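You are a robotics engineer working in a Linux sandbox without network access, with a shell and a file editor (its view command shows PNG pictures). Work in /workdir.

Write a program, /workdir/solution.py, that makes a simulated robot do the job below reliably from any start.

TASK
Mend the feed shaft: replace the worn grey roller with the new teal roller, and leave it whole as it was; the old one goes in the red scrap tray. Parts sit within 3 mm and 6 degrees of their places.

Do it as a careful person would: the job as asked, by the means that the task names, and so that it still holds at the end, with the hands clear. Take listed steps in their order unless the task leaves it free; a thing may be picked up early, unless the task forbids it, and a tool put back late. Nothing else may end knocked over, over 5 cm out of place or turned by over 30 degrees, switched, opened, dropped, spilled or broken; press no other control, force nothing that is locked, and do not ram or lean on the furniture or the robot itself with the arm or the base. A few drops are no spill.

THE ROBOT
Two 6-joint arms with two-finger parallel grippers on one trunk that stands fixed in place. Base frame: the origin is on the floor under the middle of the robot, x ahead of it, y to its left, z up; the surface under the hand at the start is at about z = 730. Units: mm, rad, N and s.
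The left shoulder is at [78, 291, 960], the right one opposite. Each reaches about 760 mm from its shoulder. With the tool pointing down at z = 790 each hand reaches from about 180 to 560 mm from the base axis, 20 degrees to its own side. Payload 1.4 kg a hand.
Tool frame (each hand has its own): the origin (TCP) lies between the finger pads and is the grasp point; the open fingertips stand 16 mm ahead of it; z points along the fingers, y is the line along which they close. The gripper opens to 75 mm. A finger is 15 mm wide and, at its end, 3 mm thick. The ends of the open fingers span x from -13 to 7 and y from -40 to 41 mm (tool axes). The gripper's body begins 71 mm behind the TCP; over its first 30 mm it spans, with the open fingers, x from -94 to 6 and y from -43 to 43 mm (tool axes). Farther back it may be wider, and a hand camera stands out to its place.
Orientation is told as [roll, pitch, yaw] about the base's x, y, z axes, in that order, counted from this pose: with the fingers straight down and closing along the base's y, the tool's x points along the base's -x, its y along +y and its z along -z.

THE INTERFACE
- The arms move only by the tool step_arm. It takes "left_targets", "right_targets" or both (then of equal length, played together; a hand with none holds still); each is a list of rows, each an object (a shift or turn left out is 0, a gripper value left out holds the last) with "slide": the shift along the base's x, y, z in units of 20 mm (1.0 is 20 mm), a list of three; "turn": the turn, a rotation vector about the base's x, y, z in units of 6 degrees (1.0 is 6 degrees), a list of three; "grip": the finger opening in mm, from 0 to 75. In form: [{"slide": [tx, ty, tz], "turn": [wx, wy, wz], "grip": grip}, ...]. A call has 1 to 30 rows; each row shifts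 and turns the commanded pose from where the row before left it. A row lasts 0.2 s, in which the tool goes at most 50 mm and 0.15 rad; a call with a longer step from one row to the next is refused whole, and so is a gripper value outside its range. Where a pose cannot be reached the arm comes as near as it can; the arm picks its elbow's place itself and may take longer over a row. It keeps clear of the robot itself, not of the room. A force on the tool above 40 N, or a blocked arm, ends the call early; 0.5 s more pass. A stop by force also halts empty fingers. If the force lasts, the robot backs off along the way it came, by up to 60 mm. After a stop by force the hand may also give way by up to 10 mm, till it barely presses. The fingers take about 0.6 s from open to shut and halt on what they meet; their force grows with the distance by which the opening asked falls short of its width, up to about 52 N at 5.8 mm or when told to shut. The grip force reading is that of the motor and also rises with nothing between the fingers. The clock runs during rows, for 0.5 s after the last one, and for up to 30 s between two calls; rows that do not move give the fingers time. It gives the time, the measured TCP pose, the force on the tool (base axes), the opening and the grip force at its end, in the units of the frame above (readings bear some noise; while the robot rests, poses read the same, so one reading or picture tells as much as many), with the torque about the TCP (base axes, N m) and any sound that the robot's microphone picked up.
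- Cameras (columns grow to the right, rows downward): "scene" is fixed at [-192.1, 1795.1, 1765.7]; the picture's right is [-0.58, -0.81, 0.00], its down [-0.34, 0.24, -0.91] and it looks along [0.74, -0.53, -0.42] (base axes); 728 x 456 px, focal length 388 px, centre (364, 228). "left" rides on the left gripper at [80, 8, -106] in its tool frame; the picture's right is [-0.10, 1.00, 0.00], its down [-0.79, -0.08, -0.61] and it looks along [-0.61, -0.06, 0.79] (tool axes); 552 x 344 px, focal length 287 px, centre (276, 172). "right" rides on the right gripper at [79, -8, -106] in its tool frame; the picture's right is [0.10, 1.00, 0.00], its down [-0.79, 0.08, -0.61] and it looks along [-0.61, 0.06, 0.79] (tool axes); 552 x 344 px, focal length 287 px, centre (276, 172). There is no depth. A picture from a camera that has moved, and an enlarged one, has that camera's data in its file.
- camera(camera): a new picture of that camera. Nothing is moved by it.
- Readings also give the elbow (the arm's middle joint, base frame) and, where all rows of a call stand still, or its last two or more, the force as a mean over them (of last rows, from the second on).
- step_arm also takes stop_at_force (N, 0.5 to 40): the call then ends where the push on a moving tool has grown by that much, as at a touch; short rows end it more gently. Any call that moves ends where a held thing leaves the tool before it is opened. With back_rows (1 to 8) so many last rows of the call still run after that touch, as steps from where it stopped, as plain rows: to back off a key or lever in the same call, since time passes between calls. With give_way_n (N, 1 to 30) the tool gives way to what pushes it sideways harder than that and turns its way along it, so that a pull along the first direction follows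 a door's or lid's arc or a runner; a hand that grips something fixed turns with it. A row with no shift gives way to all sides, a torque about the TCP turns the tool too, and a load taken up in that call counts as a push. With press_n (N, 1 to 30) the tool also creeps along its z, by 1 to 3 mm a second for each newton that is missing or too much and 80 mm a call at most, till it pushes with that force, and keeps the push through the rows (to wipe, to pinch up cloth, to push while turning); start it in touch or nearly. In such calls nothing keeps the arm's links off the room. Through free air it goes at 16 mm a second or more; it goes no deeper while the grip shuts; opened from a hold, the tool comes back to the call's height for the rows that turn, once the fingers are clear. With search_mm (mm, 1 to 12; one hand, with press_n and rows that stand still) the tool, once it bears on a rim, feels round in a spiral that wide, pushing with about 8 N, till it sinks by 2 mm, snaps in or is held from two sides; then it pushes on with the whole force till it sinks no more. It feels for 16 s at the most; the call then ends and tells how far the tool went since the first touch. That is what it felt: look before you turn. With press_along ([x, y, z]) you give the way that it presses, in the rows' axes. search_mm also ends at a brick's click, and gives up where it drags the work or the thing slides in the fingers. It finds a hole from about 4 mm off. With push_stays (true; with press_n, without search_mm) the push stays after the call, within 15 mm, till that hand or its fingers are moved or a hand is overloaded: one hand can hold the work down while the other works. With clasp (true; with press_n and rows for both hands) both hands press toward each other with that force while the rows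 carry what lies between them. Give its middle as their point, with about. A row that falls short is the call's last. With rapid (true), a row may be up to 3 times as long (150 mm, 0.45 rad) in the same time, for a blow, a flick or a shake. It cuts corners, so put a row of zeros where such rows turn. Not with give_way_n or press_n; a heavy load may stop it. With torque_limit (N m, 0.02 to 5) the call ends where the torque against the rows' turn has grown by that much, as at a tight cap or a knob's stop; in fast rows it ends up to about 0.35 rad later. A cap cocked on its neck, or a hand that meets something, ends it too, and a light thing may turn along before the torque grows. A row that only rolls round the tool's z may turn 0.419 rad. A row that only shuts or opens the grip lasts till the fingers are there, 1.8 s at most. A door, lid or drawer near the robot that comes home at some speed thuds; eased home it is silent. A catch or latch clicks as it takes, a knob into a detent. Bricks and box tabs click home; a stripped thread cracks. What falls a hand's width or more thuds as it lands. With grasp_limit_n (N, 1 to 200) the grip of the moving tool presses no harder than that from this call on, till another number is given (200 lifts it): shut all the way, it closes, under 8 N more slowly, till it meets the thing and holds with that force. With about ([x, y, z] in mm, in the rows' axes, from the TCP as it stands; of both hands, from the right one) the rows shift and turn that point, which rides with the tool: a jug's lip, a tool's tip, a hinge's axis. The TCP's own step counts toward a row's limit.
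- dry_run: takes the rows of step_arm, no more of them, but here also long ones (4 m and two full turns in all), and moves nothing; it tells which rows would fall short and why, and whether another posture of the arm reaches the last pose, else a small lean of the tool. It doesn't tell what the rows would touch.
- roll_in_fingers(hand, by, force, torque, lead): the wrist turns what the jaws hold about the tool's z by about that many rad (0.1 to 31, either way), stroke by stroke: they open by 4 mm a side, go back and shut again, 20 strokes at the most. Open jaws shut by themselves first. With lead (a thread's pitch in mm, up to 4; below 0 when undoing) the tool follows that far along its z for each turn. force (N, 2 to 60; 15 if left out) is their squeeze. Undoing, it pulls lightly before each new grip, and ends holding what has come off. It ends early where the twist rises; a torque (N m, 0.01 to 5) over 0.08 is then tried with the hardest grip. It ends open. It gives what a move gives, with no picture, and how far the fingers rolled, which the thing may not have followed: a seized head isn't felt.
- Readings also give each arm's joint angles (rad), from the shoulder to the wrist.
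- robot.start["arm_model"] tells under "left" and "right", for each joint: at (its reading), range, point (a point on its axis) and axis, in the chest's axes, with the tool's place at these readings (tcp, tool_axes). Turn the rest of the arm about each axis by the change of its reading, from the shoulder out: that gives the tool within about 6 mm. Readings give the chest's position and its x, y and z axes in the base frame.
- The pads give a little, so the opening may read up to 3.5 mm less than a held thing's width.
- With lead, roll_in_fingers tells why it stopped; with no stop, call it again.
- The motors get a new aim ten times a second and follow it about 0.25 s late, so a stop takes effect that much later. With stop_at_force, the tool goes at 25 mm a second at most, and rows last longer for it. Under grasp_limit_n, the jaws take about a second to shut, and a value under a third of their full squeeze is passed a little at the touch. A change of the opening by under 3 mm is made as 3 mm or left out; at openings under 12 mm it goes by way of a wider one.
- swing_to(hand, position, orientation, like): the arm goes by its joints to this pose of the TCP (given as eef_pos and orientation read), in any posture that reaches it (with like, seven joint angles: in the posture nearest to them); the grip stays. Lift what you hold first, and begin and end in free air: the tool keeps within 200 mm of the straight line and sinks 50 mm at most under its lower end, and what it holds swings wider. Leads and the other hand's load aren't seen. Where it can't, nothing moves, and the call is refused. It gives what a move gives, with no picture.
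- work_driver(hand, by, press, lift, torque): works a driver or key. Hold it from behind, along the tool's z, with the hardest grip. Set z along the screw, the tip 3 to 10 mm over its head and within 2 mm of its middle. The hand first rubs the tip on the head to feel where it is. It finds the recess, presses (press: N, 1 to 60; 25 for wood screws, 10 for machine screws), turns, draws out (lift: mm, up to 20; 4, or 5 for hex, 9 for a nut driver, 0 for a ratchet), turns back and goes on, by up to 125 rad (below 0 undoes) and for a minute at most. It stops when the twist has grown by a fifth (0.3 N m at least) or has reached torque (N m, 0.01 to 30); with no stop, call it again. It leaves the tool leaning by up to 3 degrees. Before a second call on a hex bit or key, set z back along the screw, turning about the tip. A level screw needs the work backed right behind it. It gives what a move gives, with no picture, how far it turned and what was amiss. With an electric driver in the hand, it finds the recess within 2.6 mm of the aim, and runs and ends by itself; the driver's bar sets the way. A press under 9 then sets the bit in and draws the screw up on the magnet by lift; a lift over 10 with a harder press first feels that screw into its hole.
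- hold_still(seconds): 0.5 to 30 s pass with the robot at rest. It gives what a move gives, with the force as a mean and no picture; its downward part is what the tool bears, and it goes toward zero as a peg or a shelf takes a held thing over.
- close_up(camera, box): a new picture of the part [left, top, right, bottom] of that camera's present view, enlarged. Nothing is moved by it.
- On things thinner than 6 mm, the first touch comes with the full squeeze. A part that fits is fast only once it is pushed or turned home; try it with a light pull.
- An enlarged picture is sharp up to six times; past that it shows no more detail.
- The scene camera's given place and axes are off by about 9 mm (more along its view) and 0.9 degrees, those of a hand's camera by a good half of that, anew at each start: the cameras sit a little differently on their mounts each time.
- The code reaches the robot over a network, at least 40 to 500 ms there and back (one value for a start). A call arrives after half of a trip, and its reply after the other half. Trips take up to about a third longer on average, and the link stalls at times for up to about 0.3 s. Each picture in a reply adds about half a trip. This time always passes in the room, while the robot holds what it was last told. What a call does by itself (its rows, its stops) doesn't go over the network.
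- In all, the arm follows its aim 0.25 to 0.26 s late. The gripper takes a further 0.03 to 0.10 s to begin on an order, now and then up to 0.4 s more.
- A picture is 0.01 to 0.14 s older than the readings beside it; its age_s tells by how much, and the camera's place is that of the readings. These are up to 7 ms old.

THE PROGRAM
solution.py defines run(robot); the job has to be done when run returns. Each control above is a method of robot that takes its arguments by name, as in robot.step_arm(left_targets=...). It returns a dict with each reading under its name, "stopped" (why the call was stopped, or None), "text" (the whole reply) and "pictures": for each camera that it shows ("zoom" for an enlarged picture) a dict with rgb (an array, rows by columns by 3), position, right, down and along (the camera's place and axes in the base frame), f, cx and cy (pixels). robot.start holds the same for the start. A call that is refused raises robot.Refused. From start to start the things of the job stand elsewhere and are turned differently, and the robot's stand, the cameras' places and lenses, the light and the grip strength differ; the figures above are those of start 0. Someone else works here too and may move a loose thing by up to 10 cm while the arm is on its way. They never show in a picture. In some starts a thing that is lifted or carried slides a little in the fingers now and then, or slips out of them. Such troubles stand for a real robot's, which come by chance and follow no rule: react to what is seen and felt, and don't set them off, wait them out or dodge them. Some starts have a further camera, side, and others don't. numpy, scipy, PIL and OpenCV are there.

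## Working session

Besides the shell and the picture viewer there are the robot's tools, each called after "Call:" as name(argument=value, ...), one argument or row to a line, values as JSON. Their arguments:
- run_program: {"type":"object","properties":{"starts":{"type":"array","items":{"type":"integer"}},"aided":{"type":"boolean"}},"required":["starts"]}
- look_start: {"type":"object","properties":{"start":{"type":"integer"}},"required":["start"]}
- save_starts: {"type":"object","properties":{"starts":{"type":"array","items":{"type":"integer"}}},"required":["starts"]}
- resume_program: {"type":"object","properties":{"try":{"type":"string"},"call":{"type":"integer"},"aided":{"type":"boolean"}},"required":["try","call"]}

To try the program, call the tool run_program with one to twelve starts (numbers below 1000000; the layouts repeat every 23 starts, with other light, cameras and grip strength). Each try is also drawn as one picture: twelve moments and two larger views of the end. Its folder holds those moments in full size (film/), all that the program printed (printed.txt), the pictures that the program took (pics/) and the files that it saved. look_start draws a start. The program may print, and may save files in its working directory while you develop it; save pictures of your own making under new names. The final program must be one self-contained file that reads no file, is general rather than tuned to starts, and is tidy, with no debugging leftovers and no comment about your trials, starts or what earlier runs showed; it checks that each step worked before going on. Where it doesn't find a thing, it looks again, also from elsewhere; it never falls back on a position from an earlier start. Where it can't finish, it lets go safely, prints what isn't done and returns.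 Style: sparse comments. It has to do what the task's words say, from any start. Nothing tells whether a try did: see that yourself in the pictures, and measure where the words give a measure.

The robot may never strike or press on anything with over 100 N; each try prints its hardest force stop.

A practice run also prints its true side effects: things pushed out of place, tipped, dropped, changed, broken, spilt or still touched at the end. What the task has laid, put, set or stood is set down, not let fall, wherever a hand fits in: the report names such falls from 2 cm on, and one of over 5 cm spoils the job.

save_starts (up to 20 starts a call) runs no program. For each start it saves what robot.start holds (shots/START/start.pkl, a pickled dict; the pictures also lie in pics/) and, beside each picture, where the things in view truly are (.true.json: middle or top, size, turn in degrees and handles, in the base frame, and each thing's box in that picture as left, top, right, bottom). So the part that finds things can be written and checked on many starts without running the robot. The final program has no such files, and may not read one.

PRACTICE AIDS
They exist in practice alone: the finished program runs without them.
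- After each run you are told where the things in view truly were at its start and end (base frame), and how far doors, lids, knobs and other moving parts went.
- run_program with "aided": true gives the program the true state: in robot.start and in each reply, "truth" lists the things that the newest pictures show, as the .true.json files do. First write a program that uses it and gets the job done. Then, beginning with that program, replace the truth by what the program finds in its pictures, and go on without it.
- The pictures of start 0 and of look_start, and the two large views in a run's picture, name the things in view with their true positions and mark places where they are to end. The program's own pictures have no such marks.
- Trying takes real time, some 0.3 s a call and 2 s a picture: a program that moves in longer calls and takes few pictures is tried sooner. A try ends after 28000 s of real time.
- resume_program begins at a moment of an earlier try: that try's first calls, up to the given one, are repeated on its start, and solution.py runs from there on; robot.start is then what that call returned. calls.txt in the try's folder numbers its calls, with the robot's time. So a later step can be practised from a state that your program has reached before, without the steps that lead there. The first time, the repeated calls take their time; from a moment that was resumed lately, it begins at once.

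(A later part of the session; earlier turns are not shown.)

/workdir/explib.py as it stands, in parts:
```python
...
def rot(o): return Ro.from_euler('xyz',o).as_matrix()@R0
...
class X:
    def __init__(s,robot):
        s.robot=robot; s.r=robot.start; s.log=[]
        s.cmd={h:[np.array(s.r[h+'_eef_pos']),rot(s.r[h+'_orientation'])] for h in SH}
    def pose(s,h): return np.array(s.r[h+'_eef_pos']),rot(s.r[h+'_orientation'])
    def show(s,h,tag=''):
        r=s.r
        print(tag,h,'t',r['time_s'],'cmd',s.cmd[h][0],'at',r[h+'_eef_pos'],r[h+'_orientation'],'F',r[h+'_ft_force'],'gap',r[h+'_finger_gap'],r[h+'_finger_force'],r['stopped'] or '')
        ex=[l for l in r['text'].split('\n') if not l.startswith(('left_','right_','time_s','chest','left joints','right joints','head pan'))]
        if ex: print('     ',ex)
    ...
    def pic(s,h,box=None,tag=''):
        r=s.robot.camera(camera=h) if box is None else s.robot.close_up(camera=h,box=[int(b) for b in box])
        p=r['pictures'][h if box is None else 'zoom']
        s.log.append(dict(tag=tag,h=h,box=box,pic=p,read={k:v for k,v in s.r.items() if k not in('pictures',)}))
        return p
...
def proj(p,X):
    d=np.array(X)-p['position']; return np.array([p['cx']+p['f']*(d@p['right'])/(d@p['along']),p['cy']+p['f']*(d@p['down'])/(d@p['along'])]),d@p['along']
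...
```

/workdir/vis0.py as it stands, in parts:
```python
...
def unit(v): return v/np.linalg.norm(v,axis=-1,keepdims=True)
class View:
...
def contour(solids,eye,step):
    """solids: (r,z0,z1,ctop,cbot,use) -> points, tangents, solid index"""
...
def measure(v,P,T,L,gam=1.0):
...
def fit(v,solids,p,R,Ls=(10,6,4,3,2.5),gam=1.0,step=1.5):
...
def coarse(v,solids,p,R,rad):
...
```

Call:
run_program(
  starts=[0,2,4,7,9,13],
  aided=true,
)

```text
start 0: the program ran to its end; ended at 8 s after 18 calls; force stops 0; side effects: none; picture: runs/011_start0/film.png
truly, at the start (base frame, mm): feed shaft stand middle [500.0, 103.0, 792.0], turned -129.0 degrees; new teal roller middle [428.0, -133.0, 754.0], turned -110.0 degrees; shaft spacer middle [500.0, 103.0, 798.0], turned -129.0 degrees; feed roller middle [500.0, 103.0, 819.0], turned -129.0 degrees; drive gear middle [500.0, 103.0, 839.0], turned -129.0 degrees; retaining cap middle [500.0, 103.0, 854.0], turned -129.0 degrees; worn grey roller middle [503.0, 101.0, 775.0], turned -129.0 degrees; scrap top [490.0, 319.0, 734.0], turned -73.0 degrees; roller board middle [407.0, -167.0, 734.0], turned -85.0 degrees; red scrap tray middle [490.0, 319.0, 746.0], turned -73.0 degrees
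truly, at the end (base frame, mm): feed shaft stand middle [500.0, 103.0, 792.0], turned -129.0 degrees; new teal roller middle [428.0, -133.0, 754.0], turned -110.0 degrees; shaft spacer middle [500.0, 103.0, 798.0], turned -129.0 degrees; feed roller middle [500.0, 103.0, 819.0], turned -129.0 degrees; drive gear middle [500.0, 103.0, 839.0], turned -129.0 degrees; retaining cap middle [500.0, 103.0, 854.0], turned -129.0 degrees; worn grey roller middle [503.0, 101.0, 775.0], turned -129.0 degrees; scrap top [490.0, 319.0, 734.0], turned -73.0 degrees; roller board middle [407.0, -167.0, 734.0], turned -85.0 degrees; red scrap tray middle [490.0, 319.0, 746.0], turned -73.0 degrees

start 2: the program ran to its end; ended at 12 s after 18 calls; force stops 0; side effects: none; picture: runs/011_start2/film.png
truly, at the start (base frame, mm): feed shaft stand middle [419.0, -61.0, 792.0], turned -51.0 degrees; new teal roller middle [602.0, -52.0, 754.0], turned 120.0 degrees; shaft spacer middle [419.0, -61.0, 798.0], turned -51.0 degrees; feed roller middle [419.0, -61.0, 819.0], turned -51.0 degrees; drive gear middle [419.0, -61.0, 839.0], turned -51.0 degrees; retaining cap middle [419.0, -61.0, 854.0], turned -51.0 degrees; worn grey roller middle [422.0, -58.0, 775.0], turned -51.0 degrees; scrap top [302.0, 103.0, 734.0], turned -43.0 degrees; red scrap tray middle [302.0, 103.0, 746.0], turned -43.0 degrees; roller board middle [614.0, -139.0, 734.0], turned -32.0 degrees; feed shaft leaflet middle [674.0, 176.0, 863.0], turned -47.0 degrees
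truly, at the end (base frame, mm): feed shaft stand middle [419.0, -61.0, 792.0], turned -51.0 degrees; new teal roller middle [602.0, -52.0, 754.0], turned 120.0 degrees; shaft spacer middle [419.0, -61.0, 798.0], turned -51.0 degrees; feed roller middle [419.0, -61.0, 819.0], turned -51.0 degrees; drive gear middle [419.0, -61.0, 839.0], turned -51.0 degrees; retaining cap middle [419.0, -61.0, 854.0], turned -51.0 degrees; worn grey roller middle [422.0, -58.0, 775.0], turned -51.0 degrees; scrap top [302.0, 103.0, 734.0], turned -43.0 degrees; red scrap tray middle [302.0, 103.0, 746.0], turned -43.0 degrees; roller board middle [614.0, -139.0, 734.0], turned -32.0 degrees; feed shaft leaflet middle [674.0, 176.0, 863.0], turned -47.0 degrees

start 4: the program ran to its end; ended at 15 s after 18 calls; force stops 0; side effects: none; picture: runs/011_start4/film.png
truly, at the start (base frame, mm): feed shaft stand middle [465.0, 207.0, 792.0], turned -98.0 degrees; new teal roller middle [440.0, -126.0, 754.0], turned -48.0 degrees; shaft spacer middle [465.0, 207.0, 798.0], turned -98.0 degrees; feed roller middle [465.0, 207.0, 819.0], turned -98.0 degrees; drive gear middle [465.0, 207.0, 839.0], turned -98.0 degrees; retaining cap middle [465.0, 207.0, 854.0], turned -98.0 degrees; worn grey roller middle [468.0, 207.0, 775.0], turned -98.0 degrees; scrap top [491.0, 363.0, 734.0], turned -97.0 degrees; roller board middle [459.0, -33.0, 734.0], turned -91.0 degrees; red scrap tray middle [491.0, 363.0, 746.0], turned -97.0 degrees
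truly, at the end (base frame, mm): feed shaft stand middle [465.0, 207.0, 792.0], turned -98.0 degrees; new teal roller middle [440.0, -126.0, 754.0], turned -48.0 degrees; shaft spacer middle [465.0, 207.0, 798.0], turned -98.0 degrees; feed roller middle [465.0, 207.0, 819.0], turned -98.0 degrees; drive gear middle [465.0, 207.0, 839.0], turned -98.0 degrees; retaining cap middle [465.0, 207.0, 854.0], turned -98.0 degrees; worn grey roller middle [468.0, 207.0, 775.0], turned -98.0 degrees; scrap top [491.0, 363.0, 734.0], turned -97.0 degrees; roller board middle [459.0, -33.0, 734.0], turned -91.0 degrees; red scrap tray middle [491.0, 363.0, 746.0], turned -97.0 degrees

start 7: the program ran to its end; ended at 8 s after 18 calls; force stops 0; side effects: none; picture: runs/011_start7/film.png
truly, at the start (base frame, mm): feed shaft stand middle [526.0, 65.0, 792.0], turned -85.0 degrees; new teal roller middle [446.0, -215.0, 754.0], turned 74.0 degrees; shaft spacer middle [526.0, 65.0, 798.0], turned -85.0 degrees; feed roller middle [526.0, 65.0, 819.0], turned -85.0 degrees; drive gear middle [526.0, 65.0, 839.0], turned -85.0 degrees; retaining cap middle [526.0, 65.0, 854.0], turned -85.0 degrees; worn grey roller middle [530.0, 65.0, 775.0], turned -85.0 degrees; scrap top [453.0, 281.0, 734.0], turned -117.0 degrees; red scrap tray middle [453.0, 281.0, 746.0], turned -117.0 degrees; roller board middle [457.0, -127.0, 734.0], turned -93.0 degrees
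truly, at the end (base frame, mm): feed shaft stand middle [526.0, 65.0, 792.0], turned -85.0 degrees; new teal roller middle [446.0, -215.0, 754.0], turned 74.0 degrees; shaft spacer middle [526.0, 65.0, 798.0], turned -85.0 degrees; feed roller middle [526.0, 65.0, 819.0], turned -85.0 degrees; drive gear middle [526.0, 65.0, 839.0], turned -85.0 degrees; retaining cap middle [526.0, 65.0, 854.0], turned -85.0 degrees; worn grey roller middle [530.0, 65.0, 775.0], turned -85.0 degrees; scrap top [453.0, 281.0, 734.0], turned -117.0 degrees; red scrap tray middle [453.0, 281.0, 746.0], turned -117.0 degrees; roller board middle [457.0, -127.0, 734.0], turned -93.0 degrees

start 9: the program ran to its end; ended at 11 s after 18 calls; force stops 0; side effects: none; picture: runs/011_start9/film.png
truly, at the start (base frame, mm): feed shaft stand middle [442.0, 64.0, 792.0], turned -77.0 degrees; new teal roller middle [645.0, -122.0, 754.0], turned 156.0 degrees; shaft spacer middle [442.0, 64.0, 798.0], turned -77.0 degrees; feed roller middle [442.0, 64.0, 819.0], turned -77.0 degrees; drive gear middle [442.0, 64.0, 839.0], turned -77.0 degrees; retaining cap middle [442.0, 64.0, 854.0], turned -77.0 degrees; worn grey roller middle [446.0, 65.0, 775.0], turned -77.0 degrees; scrap top [304.0, 193.0, 734.0], turned -33.0 degrees; red scrap tray middle [304.0, 193.0, 746.0], turned -33.0 degrees
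truly, at the end (base frame, mm): feed shaft stand middle [442.0, 64.0, 792.0], turned -77.0 degrees; bronze bush middle [442.0, 64.0, 755.0], turned -77.0 degrees; new teal roller middle [645.0, -122.0, 754.0], turned 156.0 degrees; shaft spacer middle [442.0, 64.0, 798.0], turned -77.0 degrees; feed roller middle [442.0, 64.0, 819.0], turned -77.0 degrees; drive gear middle [442.0, 64.0, 839.0], turned -77.0 degrees; retaining cap middle [442.0, 64.0, 854.0], turned -77.0 degrees; worn grey roller middle [446.0, 65.0, 775.0], turned -77.0 degrees; scrap top [304.0, 193.0, 734.0], turned -33.0 degrees; red scrap tray middle [304.0, 193.0, 746.0], turned -33.0 degrees

start 13: the program ran to its end; ended at 13 s after 18 calls; force stops 0; side effects: none; picture: runs/011_start13/film.png
truly, at the start (base frame, mm): feed shaft stand middle [440.0, 51.0, 792.0], turned -12.0 degrees; new teal roller middle [624.0, -154.0, 754.0], turned -153.0 degrees; shaft spacer middle [440.0, 51.0, 798.0], turned -12.0 degrees; feed roller middle [440.0, 51.0, 819.0], turned -12.0 degrees; drive gear middle [440.0, 51.0, 839.0], turned -12.0 degrees; retaining cap middle [440.0, 51.0, 854.0], turned -12.0 degrees; worn grey roller middle [441.0, 55.0, 775.0], turned -12.0 degrees; scrap top [285.0, 161.0, 734.0], turned -50.0 degrees; red scrap tray middle [285.0, 161.0, 746.0], turned -50.0 degrees; feed shaft leaflet middle [702.0, 141.0, 863.0], turned -46.0 degrees; roller board middle [601.0, -194.0, 734.0], turned -48.0 degrees
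truly, at the end (base frame, mm): feed shaft stand middle [440.0, 51.0, 792.0], turned -12.0 degrees; bronze bush middle [440.0, 51.0, 755.0], turned -12.0 degrees; new teal roller middle [624.0, -154.0, 754.0], turned -153.0 degrees; shaft spacer middle [440.0, 51.0, 798.0], turned -12.0 degrees; feed roller middle [440.0, 51.0, 819.0], turned -12.0 degrees; drive gear middle [440.0, 51.0, 839.0], turned -12.0 degrees; retaining cap middle [440.0, 51.0, 854.0], turned -12.0 degrees; worn grey roller middle [441.0, 55.0, 775.0], turned -12.0 degrees; scrap top [285.0, 161.0, 734.0], turned -50.0 degrees; red scrap tray middle [285.0, 161.0, 746.0], turned -50.0 degrees; feed shaft leaflet middle [702.0, 141.0, 863.0], turned -46.0 degrees; roller board middle [601.0, -194.0, 734.0], turned -48.0 degrees
```

```bash
cd /workdir; cat > /tmp/r.py <<'E'
import pickle,numpy as np,cv2,sys
ims=[]
for s,idx in ((9,[1,3,5]),(4,[7,9,11]),(9,[0,2,4])):
    L=pickle.load(open(f'runs/011_start{s}/log.pkl','rb'))
    ims.append(np.hstack([(255*(L[i]['pic']['rgb'][:,:,::-1]/255.)**.55).astype('u1') for i in idx]))
cv2.imwrite('v/a.png',np.vstack(ims))
E
python3 /tmp/r.py
```

```text
(no output)
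```

View /workdir/v/a.png

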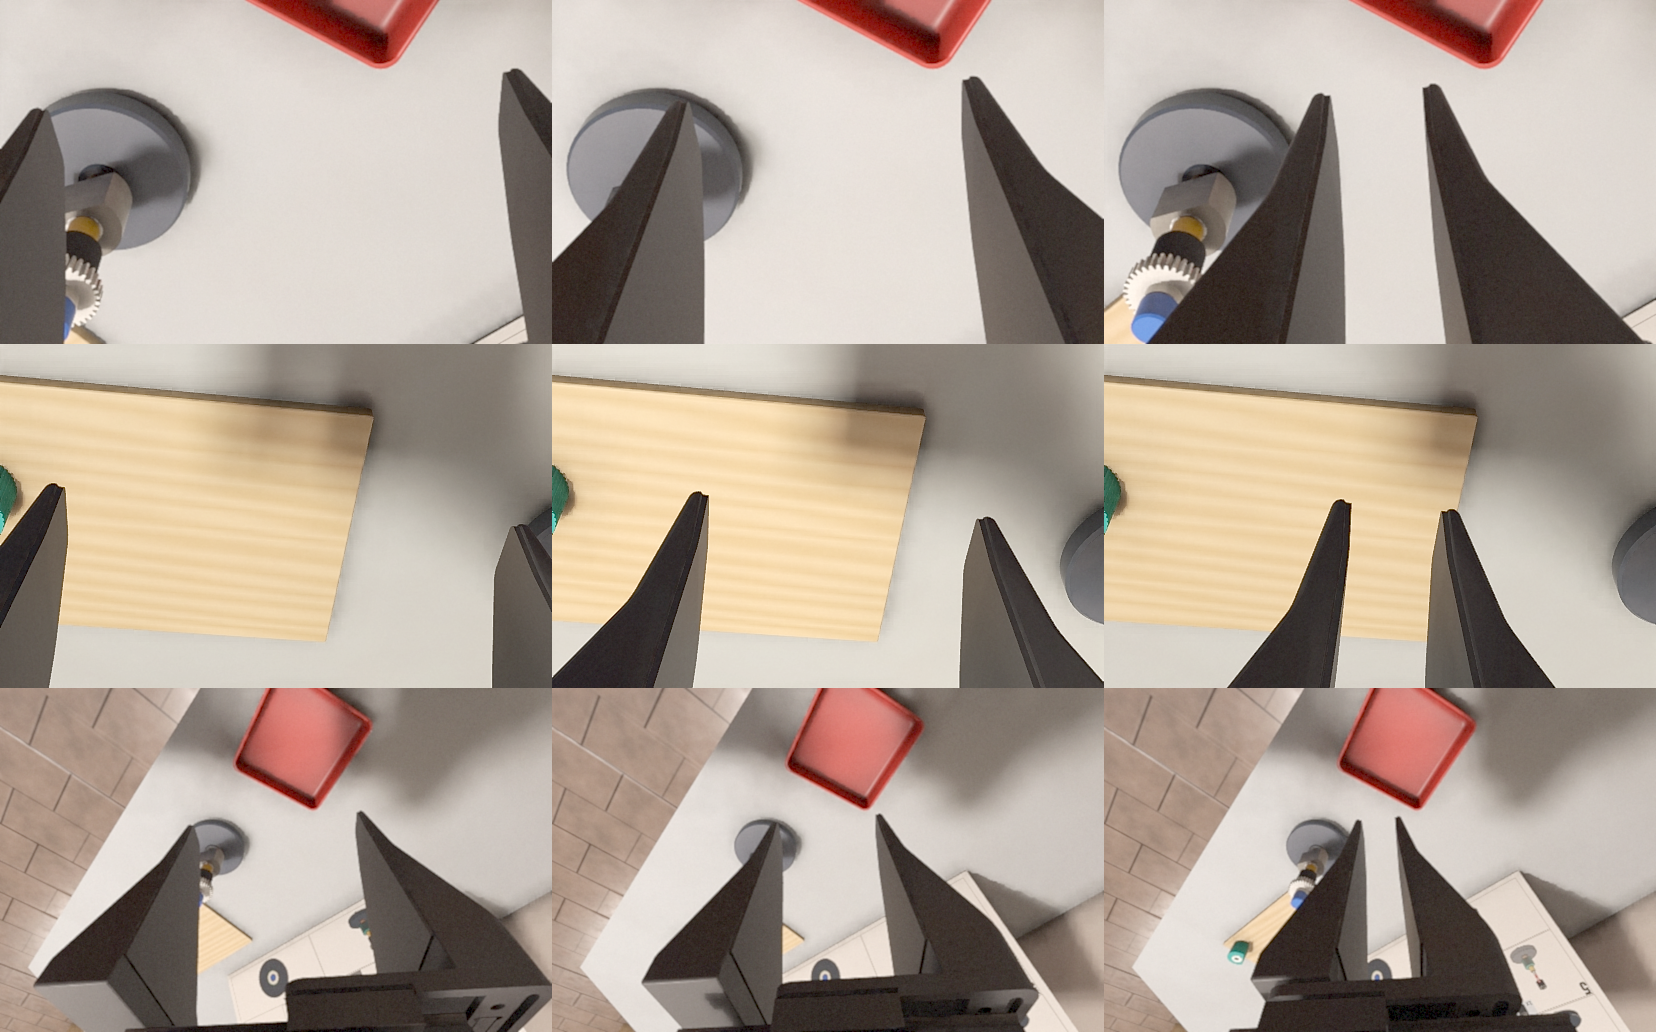

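```bash
cd /workdir; cat > /tmp/f.py <<'E'
import sys,pickle; sys.path.insert(0,'/workdir')
from vis0 import *
from explib import rot
from scipy.optimize import least_squares
np.set_printoptions(precision=2,suppress=True,linewidth=200)
views=[];cams={}
for s in(0,2,4,7,9,13):
    for l in pickle.load(open(f'runs/011_start{s}/log.pkl','rb')):
        h=l['h']; v=View(l['pic']); t=np.array(l['read'][h+'_eef_pos']); R=rot(l['read'][h+'_orientation'])
        v.pos=R.T@(v.pos-t); v.R=v.R@R; v.gap=l['read'][h+'_finger_gap']; v.key=(s,h); v.zoom=l['tag']=='zoom'
        if v.key not in cams: cams[v.key]=np.zeros(6); print(v.key,v.pos,v.R.round(4).tolist())
        views.append(v)
for s in list(range(20))+[23,28,35]:
    if s in(0,2,4,7,9,13): continue
    d=pickle.load(open(f'shots/{s}/start.pkl','rb'))
    for h in('left','right'):
        v=View(d['pictures'][h]); t=np.array(d[h+'_eef_pos']); R=rot(d[h+'_orientation'])
        v.pos=R.T@(v.pos-t); v.R=v.R@R; v.gap=75; v.key=(s,h); v.zoom=False; cams[v.key]=np.zeros(6); views.append(v)
# A B C D (inner), A2 K M (outer)
V=np.array([[4,0,16],[-8,0,16],[-24,0,-4],[-40,0,-22],[4,2.5,16],[5,7,-4],[6,22,-30.]])
SEG=[(0,1,4),(1,2,8),(2,3,8),(0,4,2),(4,5,10),(5,6,12)]
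def pts(V,gap,eye):
    P=[];T=[];S=[]
    for s in(-1,1):
        W=V*[1,s,1]+[0,s*gap/2,0]
        for k,(a,b,n) in enumerate(SEG):
            f=(np.arange(n)+.5)/n*.8+.1; P.append(W[a]+f[:,None]*(W[b]-W[a])); T.append(np.tile(unit(W[b]-W[a]),(n,1)))
            S.append(np.full(n,k>2 or s*eye[1]<gap/2-4))
    return np.vstack(P),np.vstack(T),np.concatenate(S)
def tw(c,P): return P@Ro.from_rotvec(c[3:]).as_matrix().T+c[:3]
keys=list(cams)
for k in keys:  # coarse
    best=(-1,)
    vs=[v for v in views if v.key==k and not v.zoom]
    for dx in np.arange(-10,10.1,1):
      for dy in np.arange(-10,10.1,1):
       for dz in(-6,-3,0,3,6):
        c=np.r_[np.array([dy,dx,dz])@vs[0].R,0,0,0]; sc=0
        for v in vs[:1]:
            if not hasattr(v,'G'):
                g=cv2.GaussianBlur(v.im.mean(2)**.5,(0,0),1.5); v.G=np.minimum(np.hypot(cv2.Sobel(g,-1,1,0),cv2.Sobel(g,-1,0,1)),6); v.P=pts(V,v.gap,v.pos)[0]
            u=np.round(v.proj(v.P+c[:3])).astype(int); sc+=v.G[np.clip(u[:,1],0,343),np.clip(u[:,0],0,551)].sum()
        if sc>best[0]: best=(sc,c)
    cams[k]=best[1]
for L in(6,5,4,3,2.5,2,2):
    M=[]
    for v in views:
        P,T,S=pts(V,v.gap,v.pos); c=cams[v.key]; LL=L*(2 if v.zoom else 1)
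        q,n,w=measure(v,tw(c,P),T,LL); M.append((q,n,np.sqrt(w*S)))
    free=np.ones((7,3),bool); free[0,1]=free[1,1]=free[2,1]=free[3,1]=False; free[0,2]=False
    V0=V.copy(); x0=np.r_[V[free],np.concatenate([cams[k] for k in keys])]; nf=free.sum()
    def res(x):
        V=V0.copy(); V[free]=x[:nf]; C=x[nf:].reshape(-1,6); out=[]; cache={}
        for v,(q,n,w) in zip(views,M):
            g=round(v.gap,1)
            if g not in cache: cache[g]=pts(V,g,v.pos)[0]
            out.append(((v.proj(tw(C[keys.index(v.key)],cache[g]))-q)*n).sum(1)*w)
        return np.r_[np.concatenate(out),(C/[3,3,3,.006,.006,.006]).ravel()*.4,(V-V0).ravel()*.3]
    from scipy.sparse import lil_matrix
    m=len(res(x0)); sp=lil_matrix((m,len(x0))); sp[:,:nf]=1; npt=len(M[0][0])
    for i,v in enumerate(views): j=nf+6*keys.index(v.key); sp[i*npt:(i+1)*npt,j:j+6]=1
    for j in range(6*len(keys)): sp[len(views)*npt+j,nf+j]=1
    r=least_squares(res,x0,loss='cauchy',f_scale=L/4,jac_sparsity=sp,x_scale='jac',max_nfev=15)
    V[free]=r.x[:nf]
    for k,c in zip(keys,r.x[nf:].reshape(-1,6)): cams[k]=c
    print(L,np.median(abs(r.fun[r.fun!=0])),V.round(2).tolist())
C=np.array([cams[k] for k in keys]); C[:,3:]*=57.3; print(C[:12],C.mean(0),C.std(0))
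ims=[]
for v in [v for v in views if v.key==(9,'left') and v.zoom]:
    P,T,S=pts(V,v.gap,v.pos); im=v.rgb[...,::-1].copy()
    for u in v.proj(tw(cams[v.key],P[S])): cv2.circle(im,tuple(np.round(u).astype(int)),1,(0,255,0),-1)
    ims.append(im)
cv2.imwrite('v/a.png',np.hstack(ims)); pickle.dump(cams,open('/tmp/cams.pkl','wb'))
E
time python3 /tmp/f.py | tail -27
```

```text
(4, 'left') [  78.01    7.22 -106.21] [[-0.0984, 0.9951, -0.0004], [-0.787, -0.0781, -0.612], [-0.6091, -0.0599, 0.7908]]
(4, 'right') [  79.31   -8.5  -106.9 ] [[0.0969, 0.9953, -0.0009], [-0.7864, 0.0761, -0.613], [-0.6101, 0.0601, 0.79]]
(7, 'left') [  78.02    6.28 -105.19] [[-0.0974, 0.9952, -0.0008], [-0.7875, -0.0775, -0.6114], [-0.6086, -0.0589, 0.7913]]
(7, 'right') [  79.46   -8.04 -106.82] [[0.097, 0.9953, 0.0007], [-0.7868, 0.0771, -0.6123], [-0.6095, 0.0588, 0.7906]]
(9, 'left') [  79.82    8.86 -106.07] [[-0.0972, 0.9953, -0.0007], [-0.7875, -0.0774, -0.6115], [-0.6086, -0.0589, 0.7913]]
(9, 'right') [  79.34   -7.27 -107.21] [[0.0971, 0.9953, -0.0004], [-0.7885, 0.0767, -0.6102], [-0.6073, 0.0596, 0.7923]]
(13, 'left') [  79.8     6.71 -105.99] [[-0.0989, 0.9951, -0.0005], [-0.7861, -0.0785, -0.6131], [-0.6101, -0.0602, 0.79]]
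(13, 'right') [  79.79   -8.08 -106.76] [[0.0967, 0.9953, -0.0005], [-0.787, 0.0762, -0.6123], [-0.6094, 0.0596, 0.7906]]
6 0.6548799086027002 [[5.96, 0.0, 16.0], [-7.77, 0.0, 18.93], [-23.51, 0.0, -4.73], [-33.77, 0.0, -23.43], [4.39, 2.96, 18.9], [5.06, 7.21, -3.82], [4.48, 20.99, -32.21]]
5 0.4541140860740449 [[6.91, 0.0, 16.0], [-6.81, 0.0, 20.14], [-23.25, 0.0, -4.24], [-33.1, 0.0, -22.48], [4.71, 2.83, 19.55], [5.18, 7.22, -4.46], [4.27, 20.67, -33.05]]
4 0.4001341389680495 [[7.08, 0.0, 16.0], [-6.04, 0.0, 20.63], [-23.3, 0.0, -3.9], [-32.74, 0.0, -22.32], [4.79, 2.84, 19.49], [5.21, 7.26, -4.95], [4.32, 20.53, -33.22]]
3 0.35206420110978637 [[7.17, 0.0, 16.0], [-5.66, 0.0, 20.98], [-23.24, 0.0, -3.43], [-32.45, 0.0, -21.5], [4.83, 2.84, 19.44], [5.22, 7.31, -5.31], [4.4, 20.4, -33.44]]
2.5 0.3193322108340692 [[7.26, 0.0, 16.0], [-5.38, 0.0, 21.21], [-23.1, 0.0, -2.87], [-32.2, 0.0, -20.61], [4.83, 2.84, 19.36], [5.26, 7.39, -5.81], [4.55, 20.26, -33.67]]
2 0.2852851449858046 [[7.33, 0.0, 16.0], [-5.28, 0.0, 21.32], [-22.9, 0.0, -2.27], [-31.62, 0.0, -19.59], [4.85, 2.83, 19.36], [5.31, 7.45, -6.25], [4.68, 20.15, -33.85]]
2 0.28008811286343993 [[7.36, 0.0, 16.0], [-5.16, 0.0, 21.37], [-22.7, 0.0, -1.79], [-31.56, 0.0, -19.54], [4.85, 2.83, 19.38], [5.33, 7.48, -6.44], [4.75, 20.1, -33.99]]
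[[-2.09 -1.22 -7.3  -0.04  1.77 -0.26]
 [-0.38 -1.89 -7.74  0.06  1.73  0.04]
 [-5.37  5.63 -0.75 -0.06  1.94 -0.04]
 [-0.5   4.09  1.87  0.75  2.37 -0.16]
 [-1.78 -1.62 -0.96 -0.29  2.23 -0.13]
 [-6.57  2.84 -7.87 -1.67 -0.84 -0.82]
 [-6.96 -2.16  7.1  -0.53  2.36 -0.4 ]
 [ 1.29 -2.67 -2.75  1.51  0.5   0.88]
 [ 4.93  2.33 -0.75 -2.72 -0.46 -1.81]
 [ 0.98  0.2  -7.46 -0.4   1.29  0.61]
 [ 3.47 -4.76 -3.19 -0.19  1.79  0.24]
 [ 2.31 -1.21  2.96  0.8  -4.15 -0.62]] [-0.24 -0.78 -4.09  0.01  1.04 -0.1 ] [4.41 3.67 3.95 0.7  1.05 0.39]
real	0m18.144s
user	0m17.693s
sys	0m0.480s
```

View /workdir/v/a.png

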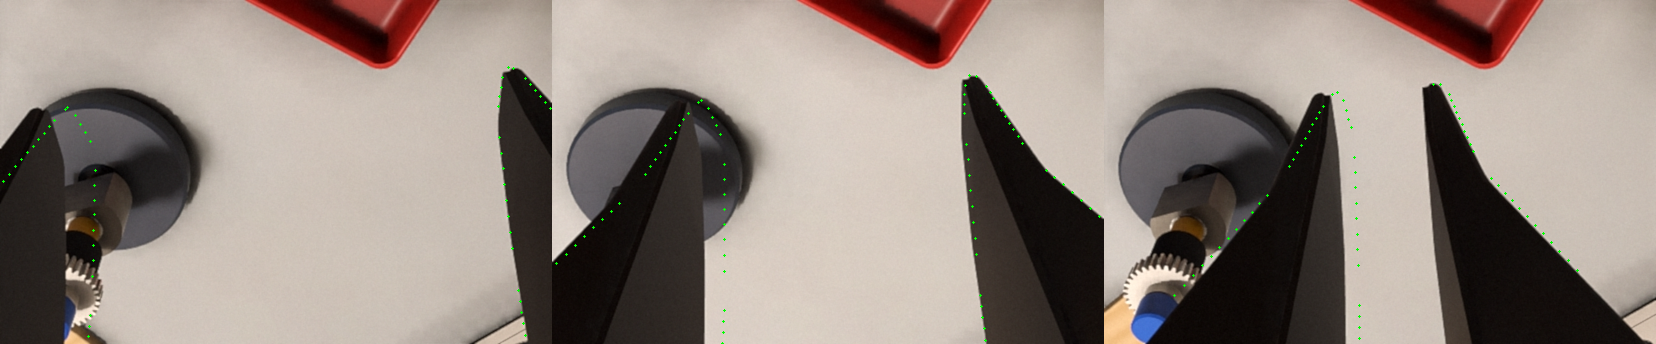

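```bash
cd /workdir; python3 - <<'E'
import re
s=open('/tmp/f.py').read()
a=s.index("V=np.array([[4,0,16]"); b=s.index("SEG=")
s=s[:a]+'''v=[v for v in views if v.key==(9,'left') and v.zoom][1]
def back(u,d): return v.pos+d*(np.r_[(np.array(u)-v.c)/v.f,1]@v.R)
A=(back((137,103),132)+back((412,80),132))/2; B=(back((151,157),136.7)+back((410,135),136.7))/2; K=(back((55,205),104)+back((491,168),104))/2
print(A,B,K); o=np.array([4,0,16])-A; B+=o; K+=o
V=np.array([[4,0,16],[B[0],0,B[2]],[-24,0,-4],[-40,0,-22],[4,2.5,16],[K[0],5.8,K[2]],[6,20,-35.]]); print(V)
'''+s[b:]
a=s.index("for k in keys:  # coarse"); b=s.index("for L in(6")
s=s[:a]+'''for k in keys:
    vs=[v for v in views if v.key==k and not v.zoom]
    g=np.stack(np.meshgrid(np.arange(-12,12.1,.5),np.arange(-12,12.1,.5),np.arange(-18,18.1,1.5)),-1).reshape(-1,3)@vs[0].R; sc=0
    for v in vs:
        im=cv2.GaussianBlur(v.im.mean(2)**.5,(0,0),1.3); gx,gy=cv2.Sobel(im,-1,1,0),cv2.Sobel(im,-1,0,1)
        P,T,S=pts(V,v.gap,v.pos); n=unit(v.proj(P+.1*T)-v.proj(P))[:,::-1]*[1,-1]
        u=np.round(v.proj(P+g[:,None])).astype(int); iy,ix=np.clip(u[...,1],0,343),np.clip(u[...,0],0,551)
        e=np.maximum(abs(gx[iy,ix]*n[:,0]+gy[iy,ix]*n[:,1])-abs(gx[iy,ix]*n[:,1]-gy[iy,ix]*n[:,0]),0); sc=sc+(e/(e+4)).sum(1)
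    cams[k]=np.r_[g[np.argmax(sc)],0,0,0]
'''+s[b:]
s=s.replace("for L in(6,5,4,3,2.5,2,2)","for L in(5,4,3,2.5,2,2,2,2)").replace("[3,3,3,.006,.006,.006]","[5,5,5,.005,.005,.005]").replace("; print(v.key,v.pos,v.R.round(4).tolist())","")
open('/tmp/f.py','w').write(s)
E
time python3 /tmp/f.py | tail -32
```

```text
[14.4   2.14  9.93] [4.67 2.2  8.39] [ 18.61   2.42 -22.19]
[[  4.     0.    16.  ]
 [ -5.73   0.    14.46]
 [-24.     0.    -4.  ]
 [-40.     0.   -22.  ]
 [  4.     2.5   16.  ]
 [  8.22   5.8  -16.12]
 [  6.    20.   -35.  ]]
5 0.45249584725939845 [[5.95, 0.0, 16.0], [-7.33, 0.0, 19.53], [-24.07, 0.0, -3.66], [-37.15, 0.0, -24.99], [3.68, 3.15, 19.32], [8.67, 6.33, -14.92], [4.92, 19.06, -35.42]]
4 0.36716488518999496 [[6.51, 0.0, 16.0], [-6.51, 0.0, 19.56], [-24.14, 0.0, -3.45], [-36.74, 0.0, -25.87], [3.64, 3.11, 19.49], [8.32, 6.44, -14.44], [4.86, 19.03, -35.43]]
3 0.3326725991348035 [[6.47, 0.0, 16.0], [-6.07, 0.0, 19.54], [-23.93, 0.0, -3.36], [-36.77, 0.0, -26.14], [3.59, 3.14, 19.77], [7.93, 6.49, -13.52], [4.75, 19.1, -35.4]]
2.5 0.3151671505120288 [[6.3, 0.0, 16.0], [-5.87, 0.0, 19.44], [-23.76, 0.0, -3.31], [-36.84, 0.0, -26.58], [3.58, 3.16, 19.85], [7.65, 6.53, -12.88], [4.7, 19.14, -35.4]]
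2 0.3001467564862461 [[6.15, 0.0, 16.0], [-5.76, 0.0, 19.3], [-23.5, 0.0, -3.15], [-36.9, 0.0, -27.02], [3.59, 3.16, 19.93], [7.44, 6.6, -12.56], [4.68, 19.13, -35.33]]
2 0.28641800358617076 [[5.99, 0.0, 16.0], [-5.68, 0.0, 19.17], [-23.32, 0.0, -2.92], [-36.62, 0.0, -26.93], [3.62, 3.15, 19.98], [7.22, 6.7, -12.2], [4.7, 19.1, -35.34]]
2 0.2778762057643386 [[5.79, 0.0, 16.0], [-5.63, 0.0, 19.03], [-23.04, 0.0, -2.72], [-36.52, 0.0, -27.08], [3.66, 3.13, 20.01], [6.95, 6.82, -11.8], [4.68, 19.07, -35.35]]
2 0.25978335272153363 [[5.64, 0.0, 16.0], [-5.63, 0.0, 18.89], [-22.9, 0.0, -2.51], [-36.37, 0.0, -27.1], [3.69, 3.09, 20.06], [6.78, 6.88, -11.54], [4.7, 19.08, -35.43]]
[[ -1.75  -1.14  -5.5    0.25   0.19  -0.09]
 [  0.01  -1.91  -5.9   -0.1    0.21   0.06]
 [ -4.94   5.65   0.98   0.06   0.27  -0.08]
 [ -0.14   4.01   3.75   0.52   0.96  -0.27]
 [ -1.43  -1.55   0.9   -0.06   0.74  -0.01]
 [ -1.13   1.49 -13.97   0.06   0.23   0.52]
 [ -6.84  -2.12   9.48  -0.28   0.8   -0.25]
 [  4.87  -2.1   -6.53   0.     0.59  -0.11]
 [  9.81   1.87  -7.7    0.43   0.48   0.56]
 [  1.3    0.18  -5.6   -0.58  -0.18   0.55]
 [  3.79  -4.68  -1.31   0.06   0.46   0.38]
 [  8.28   1.56  -8.94  -0.18  -0.23   0.36]] [ 0.64 -0.67 -3.59  0.05  0.37  0.04] [4.79 3.62 4.71 0.35 0.39 0.21]
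real	1m11.847s
user	0m56.643s
sys	0m15.359s
```

View /workdir/v/a.png

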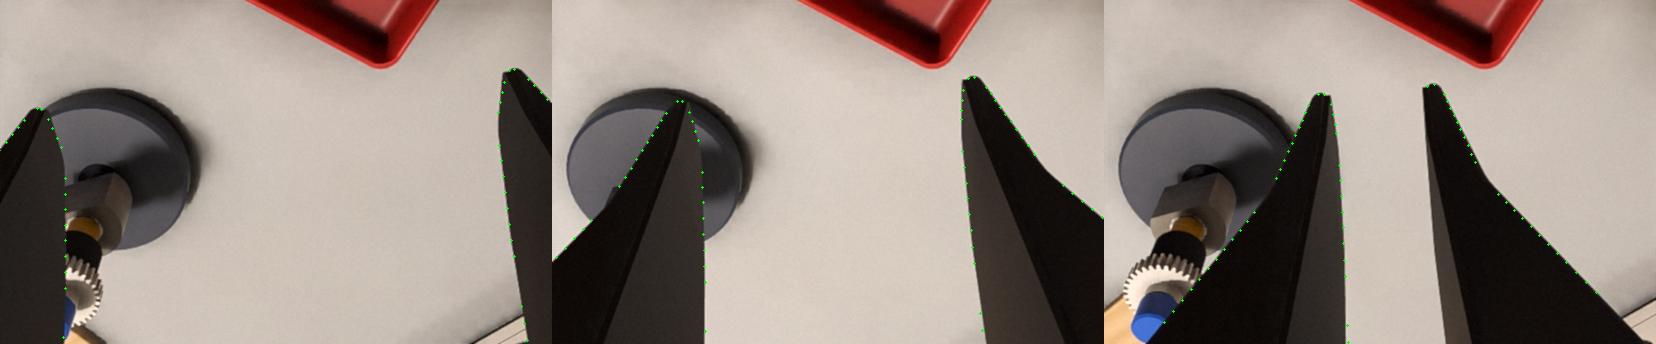

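```bash
cd /workdir; python3 - <<'E'
s=open('/tmp/f.py').read()
a=s.index("V=np.array([[4,0,16]"); b=s.index("SEG=")
s=s[:a]+"V=np.array([[3.8,0,16],[-5.2,0,16],[-22.3,0,-6],[-35.7,0,-30.7],[4.3,3.0,16],[7,6.9,-14.5],[5.3,19.1,-39.]])\n"+s[b:]
a=s.index("for k in keys:\n    vs"); b=s.index("for L in(5")
s=s[:a]+"cams=pickle.load(open('/tmp/cams.pkl','rb'))\nfor k in keys: cams[k][:3]-=[.64,0,-3.6]\n"+s[b:]
s=s.replace("free[0,2]=False","free[0,2]=free[1,2]=free[4,2]=False").replace("for L in(5,4,3,2.5,2,2,2,2)","for L in(3,2.5,2,2,2,2,2,2)").replace("max_nfev=15","max_nfev=40").replace("(V-V0).ravel()*.3","(V-V0).ravel()*.1").replace("/tmp/cams.pkl','wb'","/tmp/cams2.pkl','wb'")
s=s.replace("    print(L,np.median","    m=np.mean([cams[k] for k in keys],0)\n    print(m[:3],m[3:]*57.3)\n    print(L,np.median")
open('/tmp/f.py','w').write(s)
E
time python3 /tmp/f.py | tail -18
```

```text
[ 0.02 -0.71 -1.46] [ 0.01  0.25 -0.03]
2 0.1884224376622965 [[4.8, 0.0, 16.0], [-5.33, 0.0, 16.0], [-20.25, 0.0, -1.78], [-34.43, 0.0, -26.71], [5.56, 2.69, 16.0], [6.01, 7.51, -11.91], [5.78, 19.09, -38.65]]
[ 0.01 -0.71 -1.55] [ 0.01  0.23 -0.03]
2 0.17942292029352183 [[4.9, 0.0, 16.0], [-5.37, 0.0, 16.0], [-19.88, 0.0, -1.16], [-34.39, 0.0, -26.45], [5.63, 2.68, 16.0], [5.92, 7.55, -11.67], [5.8, 19.11, -38.62]]
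[ 0.01 -0.71 -1.6 ] [ 0.    0.21 -0.03]
2 0.17428521430571853 [[4.95, 0.0, 16.0], [-5.37, 0.0, 16.0], [-19.57, 0.0, -0.67], [-34.3, 0.0, -26.21], [5.69, 2.66, 16.0], [5.84, 7.57, -11.51], [5.81, 19.11, -38.62]]
[[ -2.41  -1.2   -3.59   0.12   0.18  -0.2 ]
 [ -0.68  -1.9   -3.95  -0.09   0.07   0.06]
 [ -5.63   5.64   2.95   0.05   0.27  -0.05]
 [ -0.8    4.02   5.7    0.58   0.87  -0.23]
 [ -2.09  -1.57   2.85  -0.12   0.61  -0.01]
 [ -1.79   1.55 -12.05   0.2    0.25   0.69]
 [ -7.48  -2.13  11.42  -0.34   0.78  -0.3 ]
 [  4.22  -2.09  -4.57   0.04   0.45  -0.16]
 [  9.16   1.83  -5.75   0.42   0.35   0.55]
 [  0.63   0.19  -3.66  -0.55  -0.27   0.53]
 [  3.14  -4.73   0.65  -0.03   0.4    0.31]
 [  7.59   1.56  -7.02  -0.15  -0.36   0.33]] [ 0.01 -0.71 -1.6   0.    0.21 -0.03] [4.81 3.65 4.71 0.37 0.38 0.3 ]
real	0m33.924s
user	0m33.770s
sys	0m0.332s
```

```bash
cd /workdir
cat >> vis0.py <<'E'
FV=np.array([[5.3,0,16],[-5.4,0,16],[-19.5,0,-.6],[-34.3,0,-26.2],[5.7,2.66,16],[5.85,7.57,-11.5],[5.8,19.1,-38.6]])
SEG=[(0,1,4),(1,2,8),(2,3,8),(0,4,2),(4,5,10),(5,6,12)]
def fpts(gap,eye):
    P=[];T=[]
    for s in(-1,1):
        W=FV*[1,s,1]+[0,s*gap/2,0]
        for k,(a,b,n) in enumerate(SEG):
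            if k>2 or s*eye[1]<gap/2-8:
                f=(np.arange(n)+.5)/n*.8+.1; P.append(W[a]+f[:,None]*(W[b]-W[a])); T.append(np.tile(unit(W[b]-W[a]),(n,1)))
    return np.vstack(P),np.vstack(T)
def tw(c,P): return P@Ro.from_rotvec(c[3:]).as_matrix().T+c[:3]
def calib(items):
    """items: (pic,tcp,R,gap) -> camera position and axes in the tool frame"""
    vs=[]
    for p,t,R,gap in items:
        v=View(p); v.pos=R.T@(v.pos-t); v.R=v.R@R; v.P,v.T=fpts(gap,v.pos); vs.append(v)
    pos=np.mean([v.pos for v in vs],0); U,_,V=np.linalg.svd(sum(v.R for v in vs))
    for v in vs: v.pos=pos; v.R=U@V
    g=np.stack(np.meshgrid(np.arange(-14,14.1,.5),np.arange(-14,14.1,.5),np.arange(-18,18.1,2)),-1).reshape(-1,3)@vs[0].R; sc=0
    for v in [v for v in vs if v.f<300][:3]:
        im=cv2.GaussianBlur(v.im.mean(2)**.5,(0,0),1.3); gx,gy=cv2.Sobel(im,-1,1,0),cv2.Sobel(im,-1,0,1)
        P,T=v.P,v.T; n=unit(v.proj(P+.1*T)-v.proj(P))[:,::-1]*[1,-1]
        u=np.round(v.proj(P+g[:,None])).astype(int); iy,ix=np.clip(u[...,1],0,343),np.clip(u[...,0],0,551)
        e=np.maximum(abs(gx[iy,ix]*n[:,0]+gy[iy,ix]*n[:,1])-abs(gx[iy,ix]*n[:,1]-gy[iy,ix]*n[:,0]),0); sc=sc+(e/(e+4)).sum(1)
    c=np.r_[g[np.argmax(sc)],0,0,0]
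    for L in(4,3,2,2,2):
        M=[measure(v,tw(c,v.P),v.T,L*(v.f/287)**.7) for v in vs]; w=np.concatenate([m[2] for m in M])
        f=lambda c:np.concatenate([((v.proj(tw(c,v.P))-q)*n).sum(1) for v,(q,n,_) in zip(vs,M)])
        for it in range(3):
            e=f(c); J=np.stack([(f(c+np.eye(6)[i]*1e-4)-e)/1e-4 for i in range(6)],1); ww=w/(1+(e/(L/3))**2)**2
            Pr=np.diag((.5/np.array([5,5,5,.006,.006,.006]))**2); c=c-np.linalg.solve(J.T@(J*ww[:,None])+Pr,J.T@(ww*e)+Pr@c)
    Q=Ro.from_rotvec(c[3:]).as_matrix()
    return Q.T@(pos-c[:3]),vs[0].R@Q,np.mean(abs(e)<.7),c
def hview(p,t,R,cam):
    v=View(p); v.pos=t+R@cam[0]; v.R=cam[1]@R.T; return v
E
cat > /tmp/g.py <<'E'
import sys,pickle; sys.path.insert(0,'/workdir')
from vis0 import *
from explib import rot
from scipy.optimize import least_squares
np.set_printoptions(precision=2,suppress=True,linewidth=200)
def solids(g): return [(45,g[0],g[1],g[2],g[3],'stb'),(8,18,30,0,0,''),(18,30,60,0,0,''),(g[4],60,76,0,0,'s'),(g[5],g[6],102,0,0,'sb'),(17,102,110,0,0,''),(g[7],117,g[8],g[9],0,'st')]
g=np.array([1,17,1.5,.3,7.3,12,76.5,8.4,131,1.])
items=[]
for s in(1,16,3):
    L=pickle.load(open(f'runs/010_start{s}/log.pkl','rb')); m=L.pop(); T=m['truth']; st=np.r_[T['feed shaft stand']['centre'][:2],730]
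    for h in('left','right'):
        ls=[l for l in L if l['h']==h]; pose=lambda l:(np.array(l['read'][h+'_eef_pos']),rot(l['read'][h+'_orientation']))
        cam=calib([(l['pic'],*pose(l),l['read'][h+'_finger_gap']) for l in ls]); print(s,h,cam[2],cam[3][:3],cam[3][3:]*57.3)
        for l in ls:
            if l['tag']=='zoom':
                v=hview(l['pic'],*pose(l),cam); sc,p,R=coarse(v,solids(g),st,np.eye(3),50)
                items.append(dict(s=s,h=h,v=v,p=p,R=R,read=l['read'],st=st,model=m['model'][h],cam=cam))
for rnd in range(8):
    H=np.diag(np.full(10,.3)); b=np.zeros(10)
    for it in items:
        v=it['v']; p,R,inf=fit(v,solids(g),it['p'],it['R'],Ls=(4,3,2.5) if rnd<2 else (2.5,2)); it['p'],it['R']=p,R; it['inl']=np.mean((abs(inf['e'])<.5)*(inf['w']>.3))
        eye=R.T@(v.pos-p); P,T,I=contour(solids(g),eye,1.5); q,n,w=measure(v,P@R.T+p,T@R.T,2)
        W=P@R.T; f=lambda x,W=W:((v.proj(W+p+x[:3]+np.cross(R[:,:2]@x[3:],W))-q)*n).sum(1)
        e=f(np.zeros(5)); J=np.stack([(f(np.eye(5)[i]*1e-4)-e)/1e-4 for i in range(5)],1); Jg=[]
        for i in range(10):
            P2=contour(solids(g+np.eye(10)[i]*1e-7),eye,1.5)[0]
            Jg.append((f(np.zeros(5),P2@R.T)-e)/1e-7 if len(P2)==len(P) and abs(P2-P).max()<1e-5 else 0*e)
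        Jg=np.stack(Jg,1); ww=np.sqrt(w/(1+(e/.5)**2)**2)[:,None]; J=J*ww; Jg=Jg*ww; Jg-=J@np.linalg.lstsq(J,Jg,rcond=None)[0]
        H+=Jg.T@Jg; b+=Jg.T@(e*ww[:,0])
    H[8,8]+=1e6; g=g-1.5*np.linalg.solve(H,b); g[3]=max(g[3],0); print(g,np.mean([i['inl'] for i in items]))
for it in items: it['v'].im=it['v'].rgb=None; it['read'].pop('truth')
pickle.dump(items,open('/tmp/items.pkl','wb'))
E
time python3 /tmp/g.py
```

```text
1 left 0.9637784090909091 [ 6.48  5.04 -1.07] [-0.22  0.33 -0.32]
1 right 0.9069602272727273 [ 3.17  1.62 -3.43] [-0.15 -0.2  -0.25]
16 left 0.9538352272727273 [ 0.73  3.03 -4.13] [-0.49  0.53 -0.  ]
16 right 0.9190340909090909 [ 0.38 -0.22 -3.47] [0.58 0.33 0.04]
3 left 0.8707386363636364 [-5.83 -8.34 -1.67] [-0.74 -0.2  -0.65]
3 right 0.9623579545454546 [-6.14  0.6   6.21] [ 0.84 -0.55  0.06]
[  0.17  17.68   2.38   1.08   7.3   11.83  76.5    8.33 131.     1.26] 0.5920495334843113
[ -0.59  17.9    2.67   1.72   7.3   11.81  76.5    8.33 131.     1.42] 0.648420145363141
[ -1.04  17.94   2.75   2.09   7.3   11.81  76.5    8.33 131.     1.49] 0.6472042541881617
[ -1.42  17.92   2.78   2.37   7.3   11.81  76.5    8.33 131.     1.52] 0.6492080489703732
[ -1.59  17.89   2.78   2.51   7.3   11.81  76.5    8.33 131.     1.56] 0.6501894588129776
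[ -1.65  17.85   2.76   2.54   7.3   11.81  76.5    8.33 131.     1.58] 0.6518295500312802
[ -1.67  17.82   2.74   2.53   7.3   11.81  76.5    8.33 131.     1.59] 0.6463024289047419
[ -1.67  17.82   2.74   2.53   7.3   11.81  76.5    8.33 131.     1.6 ] 0.6486787406302329
real	0m37.265s
user	0m31.317s
sys	0m6.106s
```

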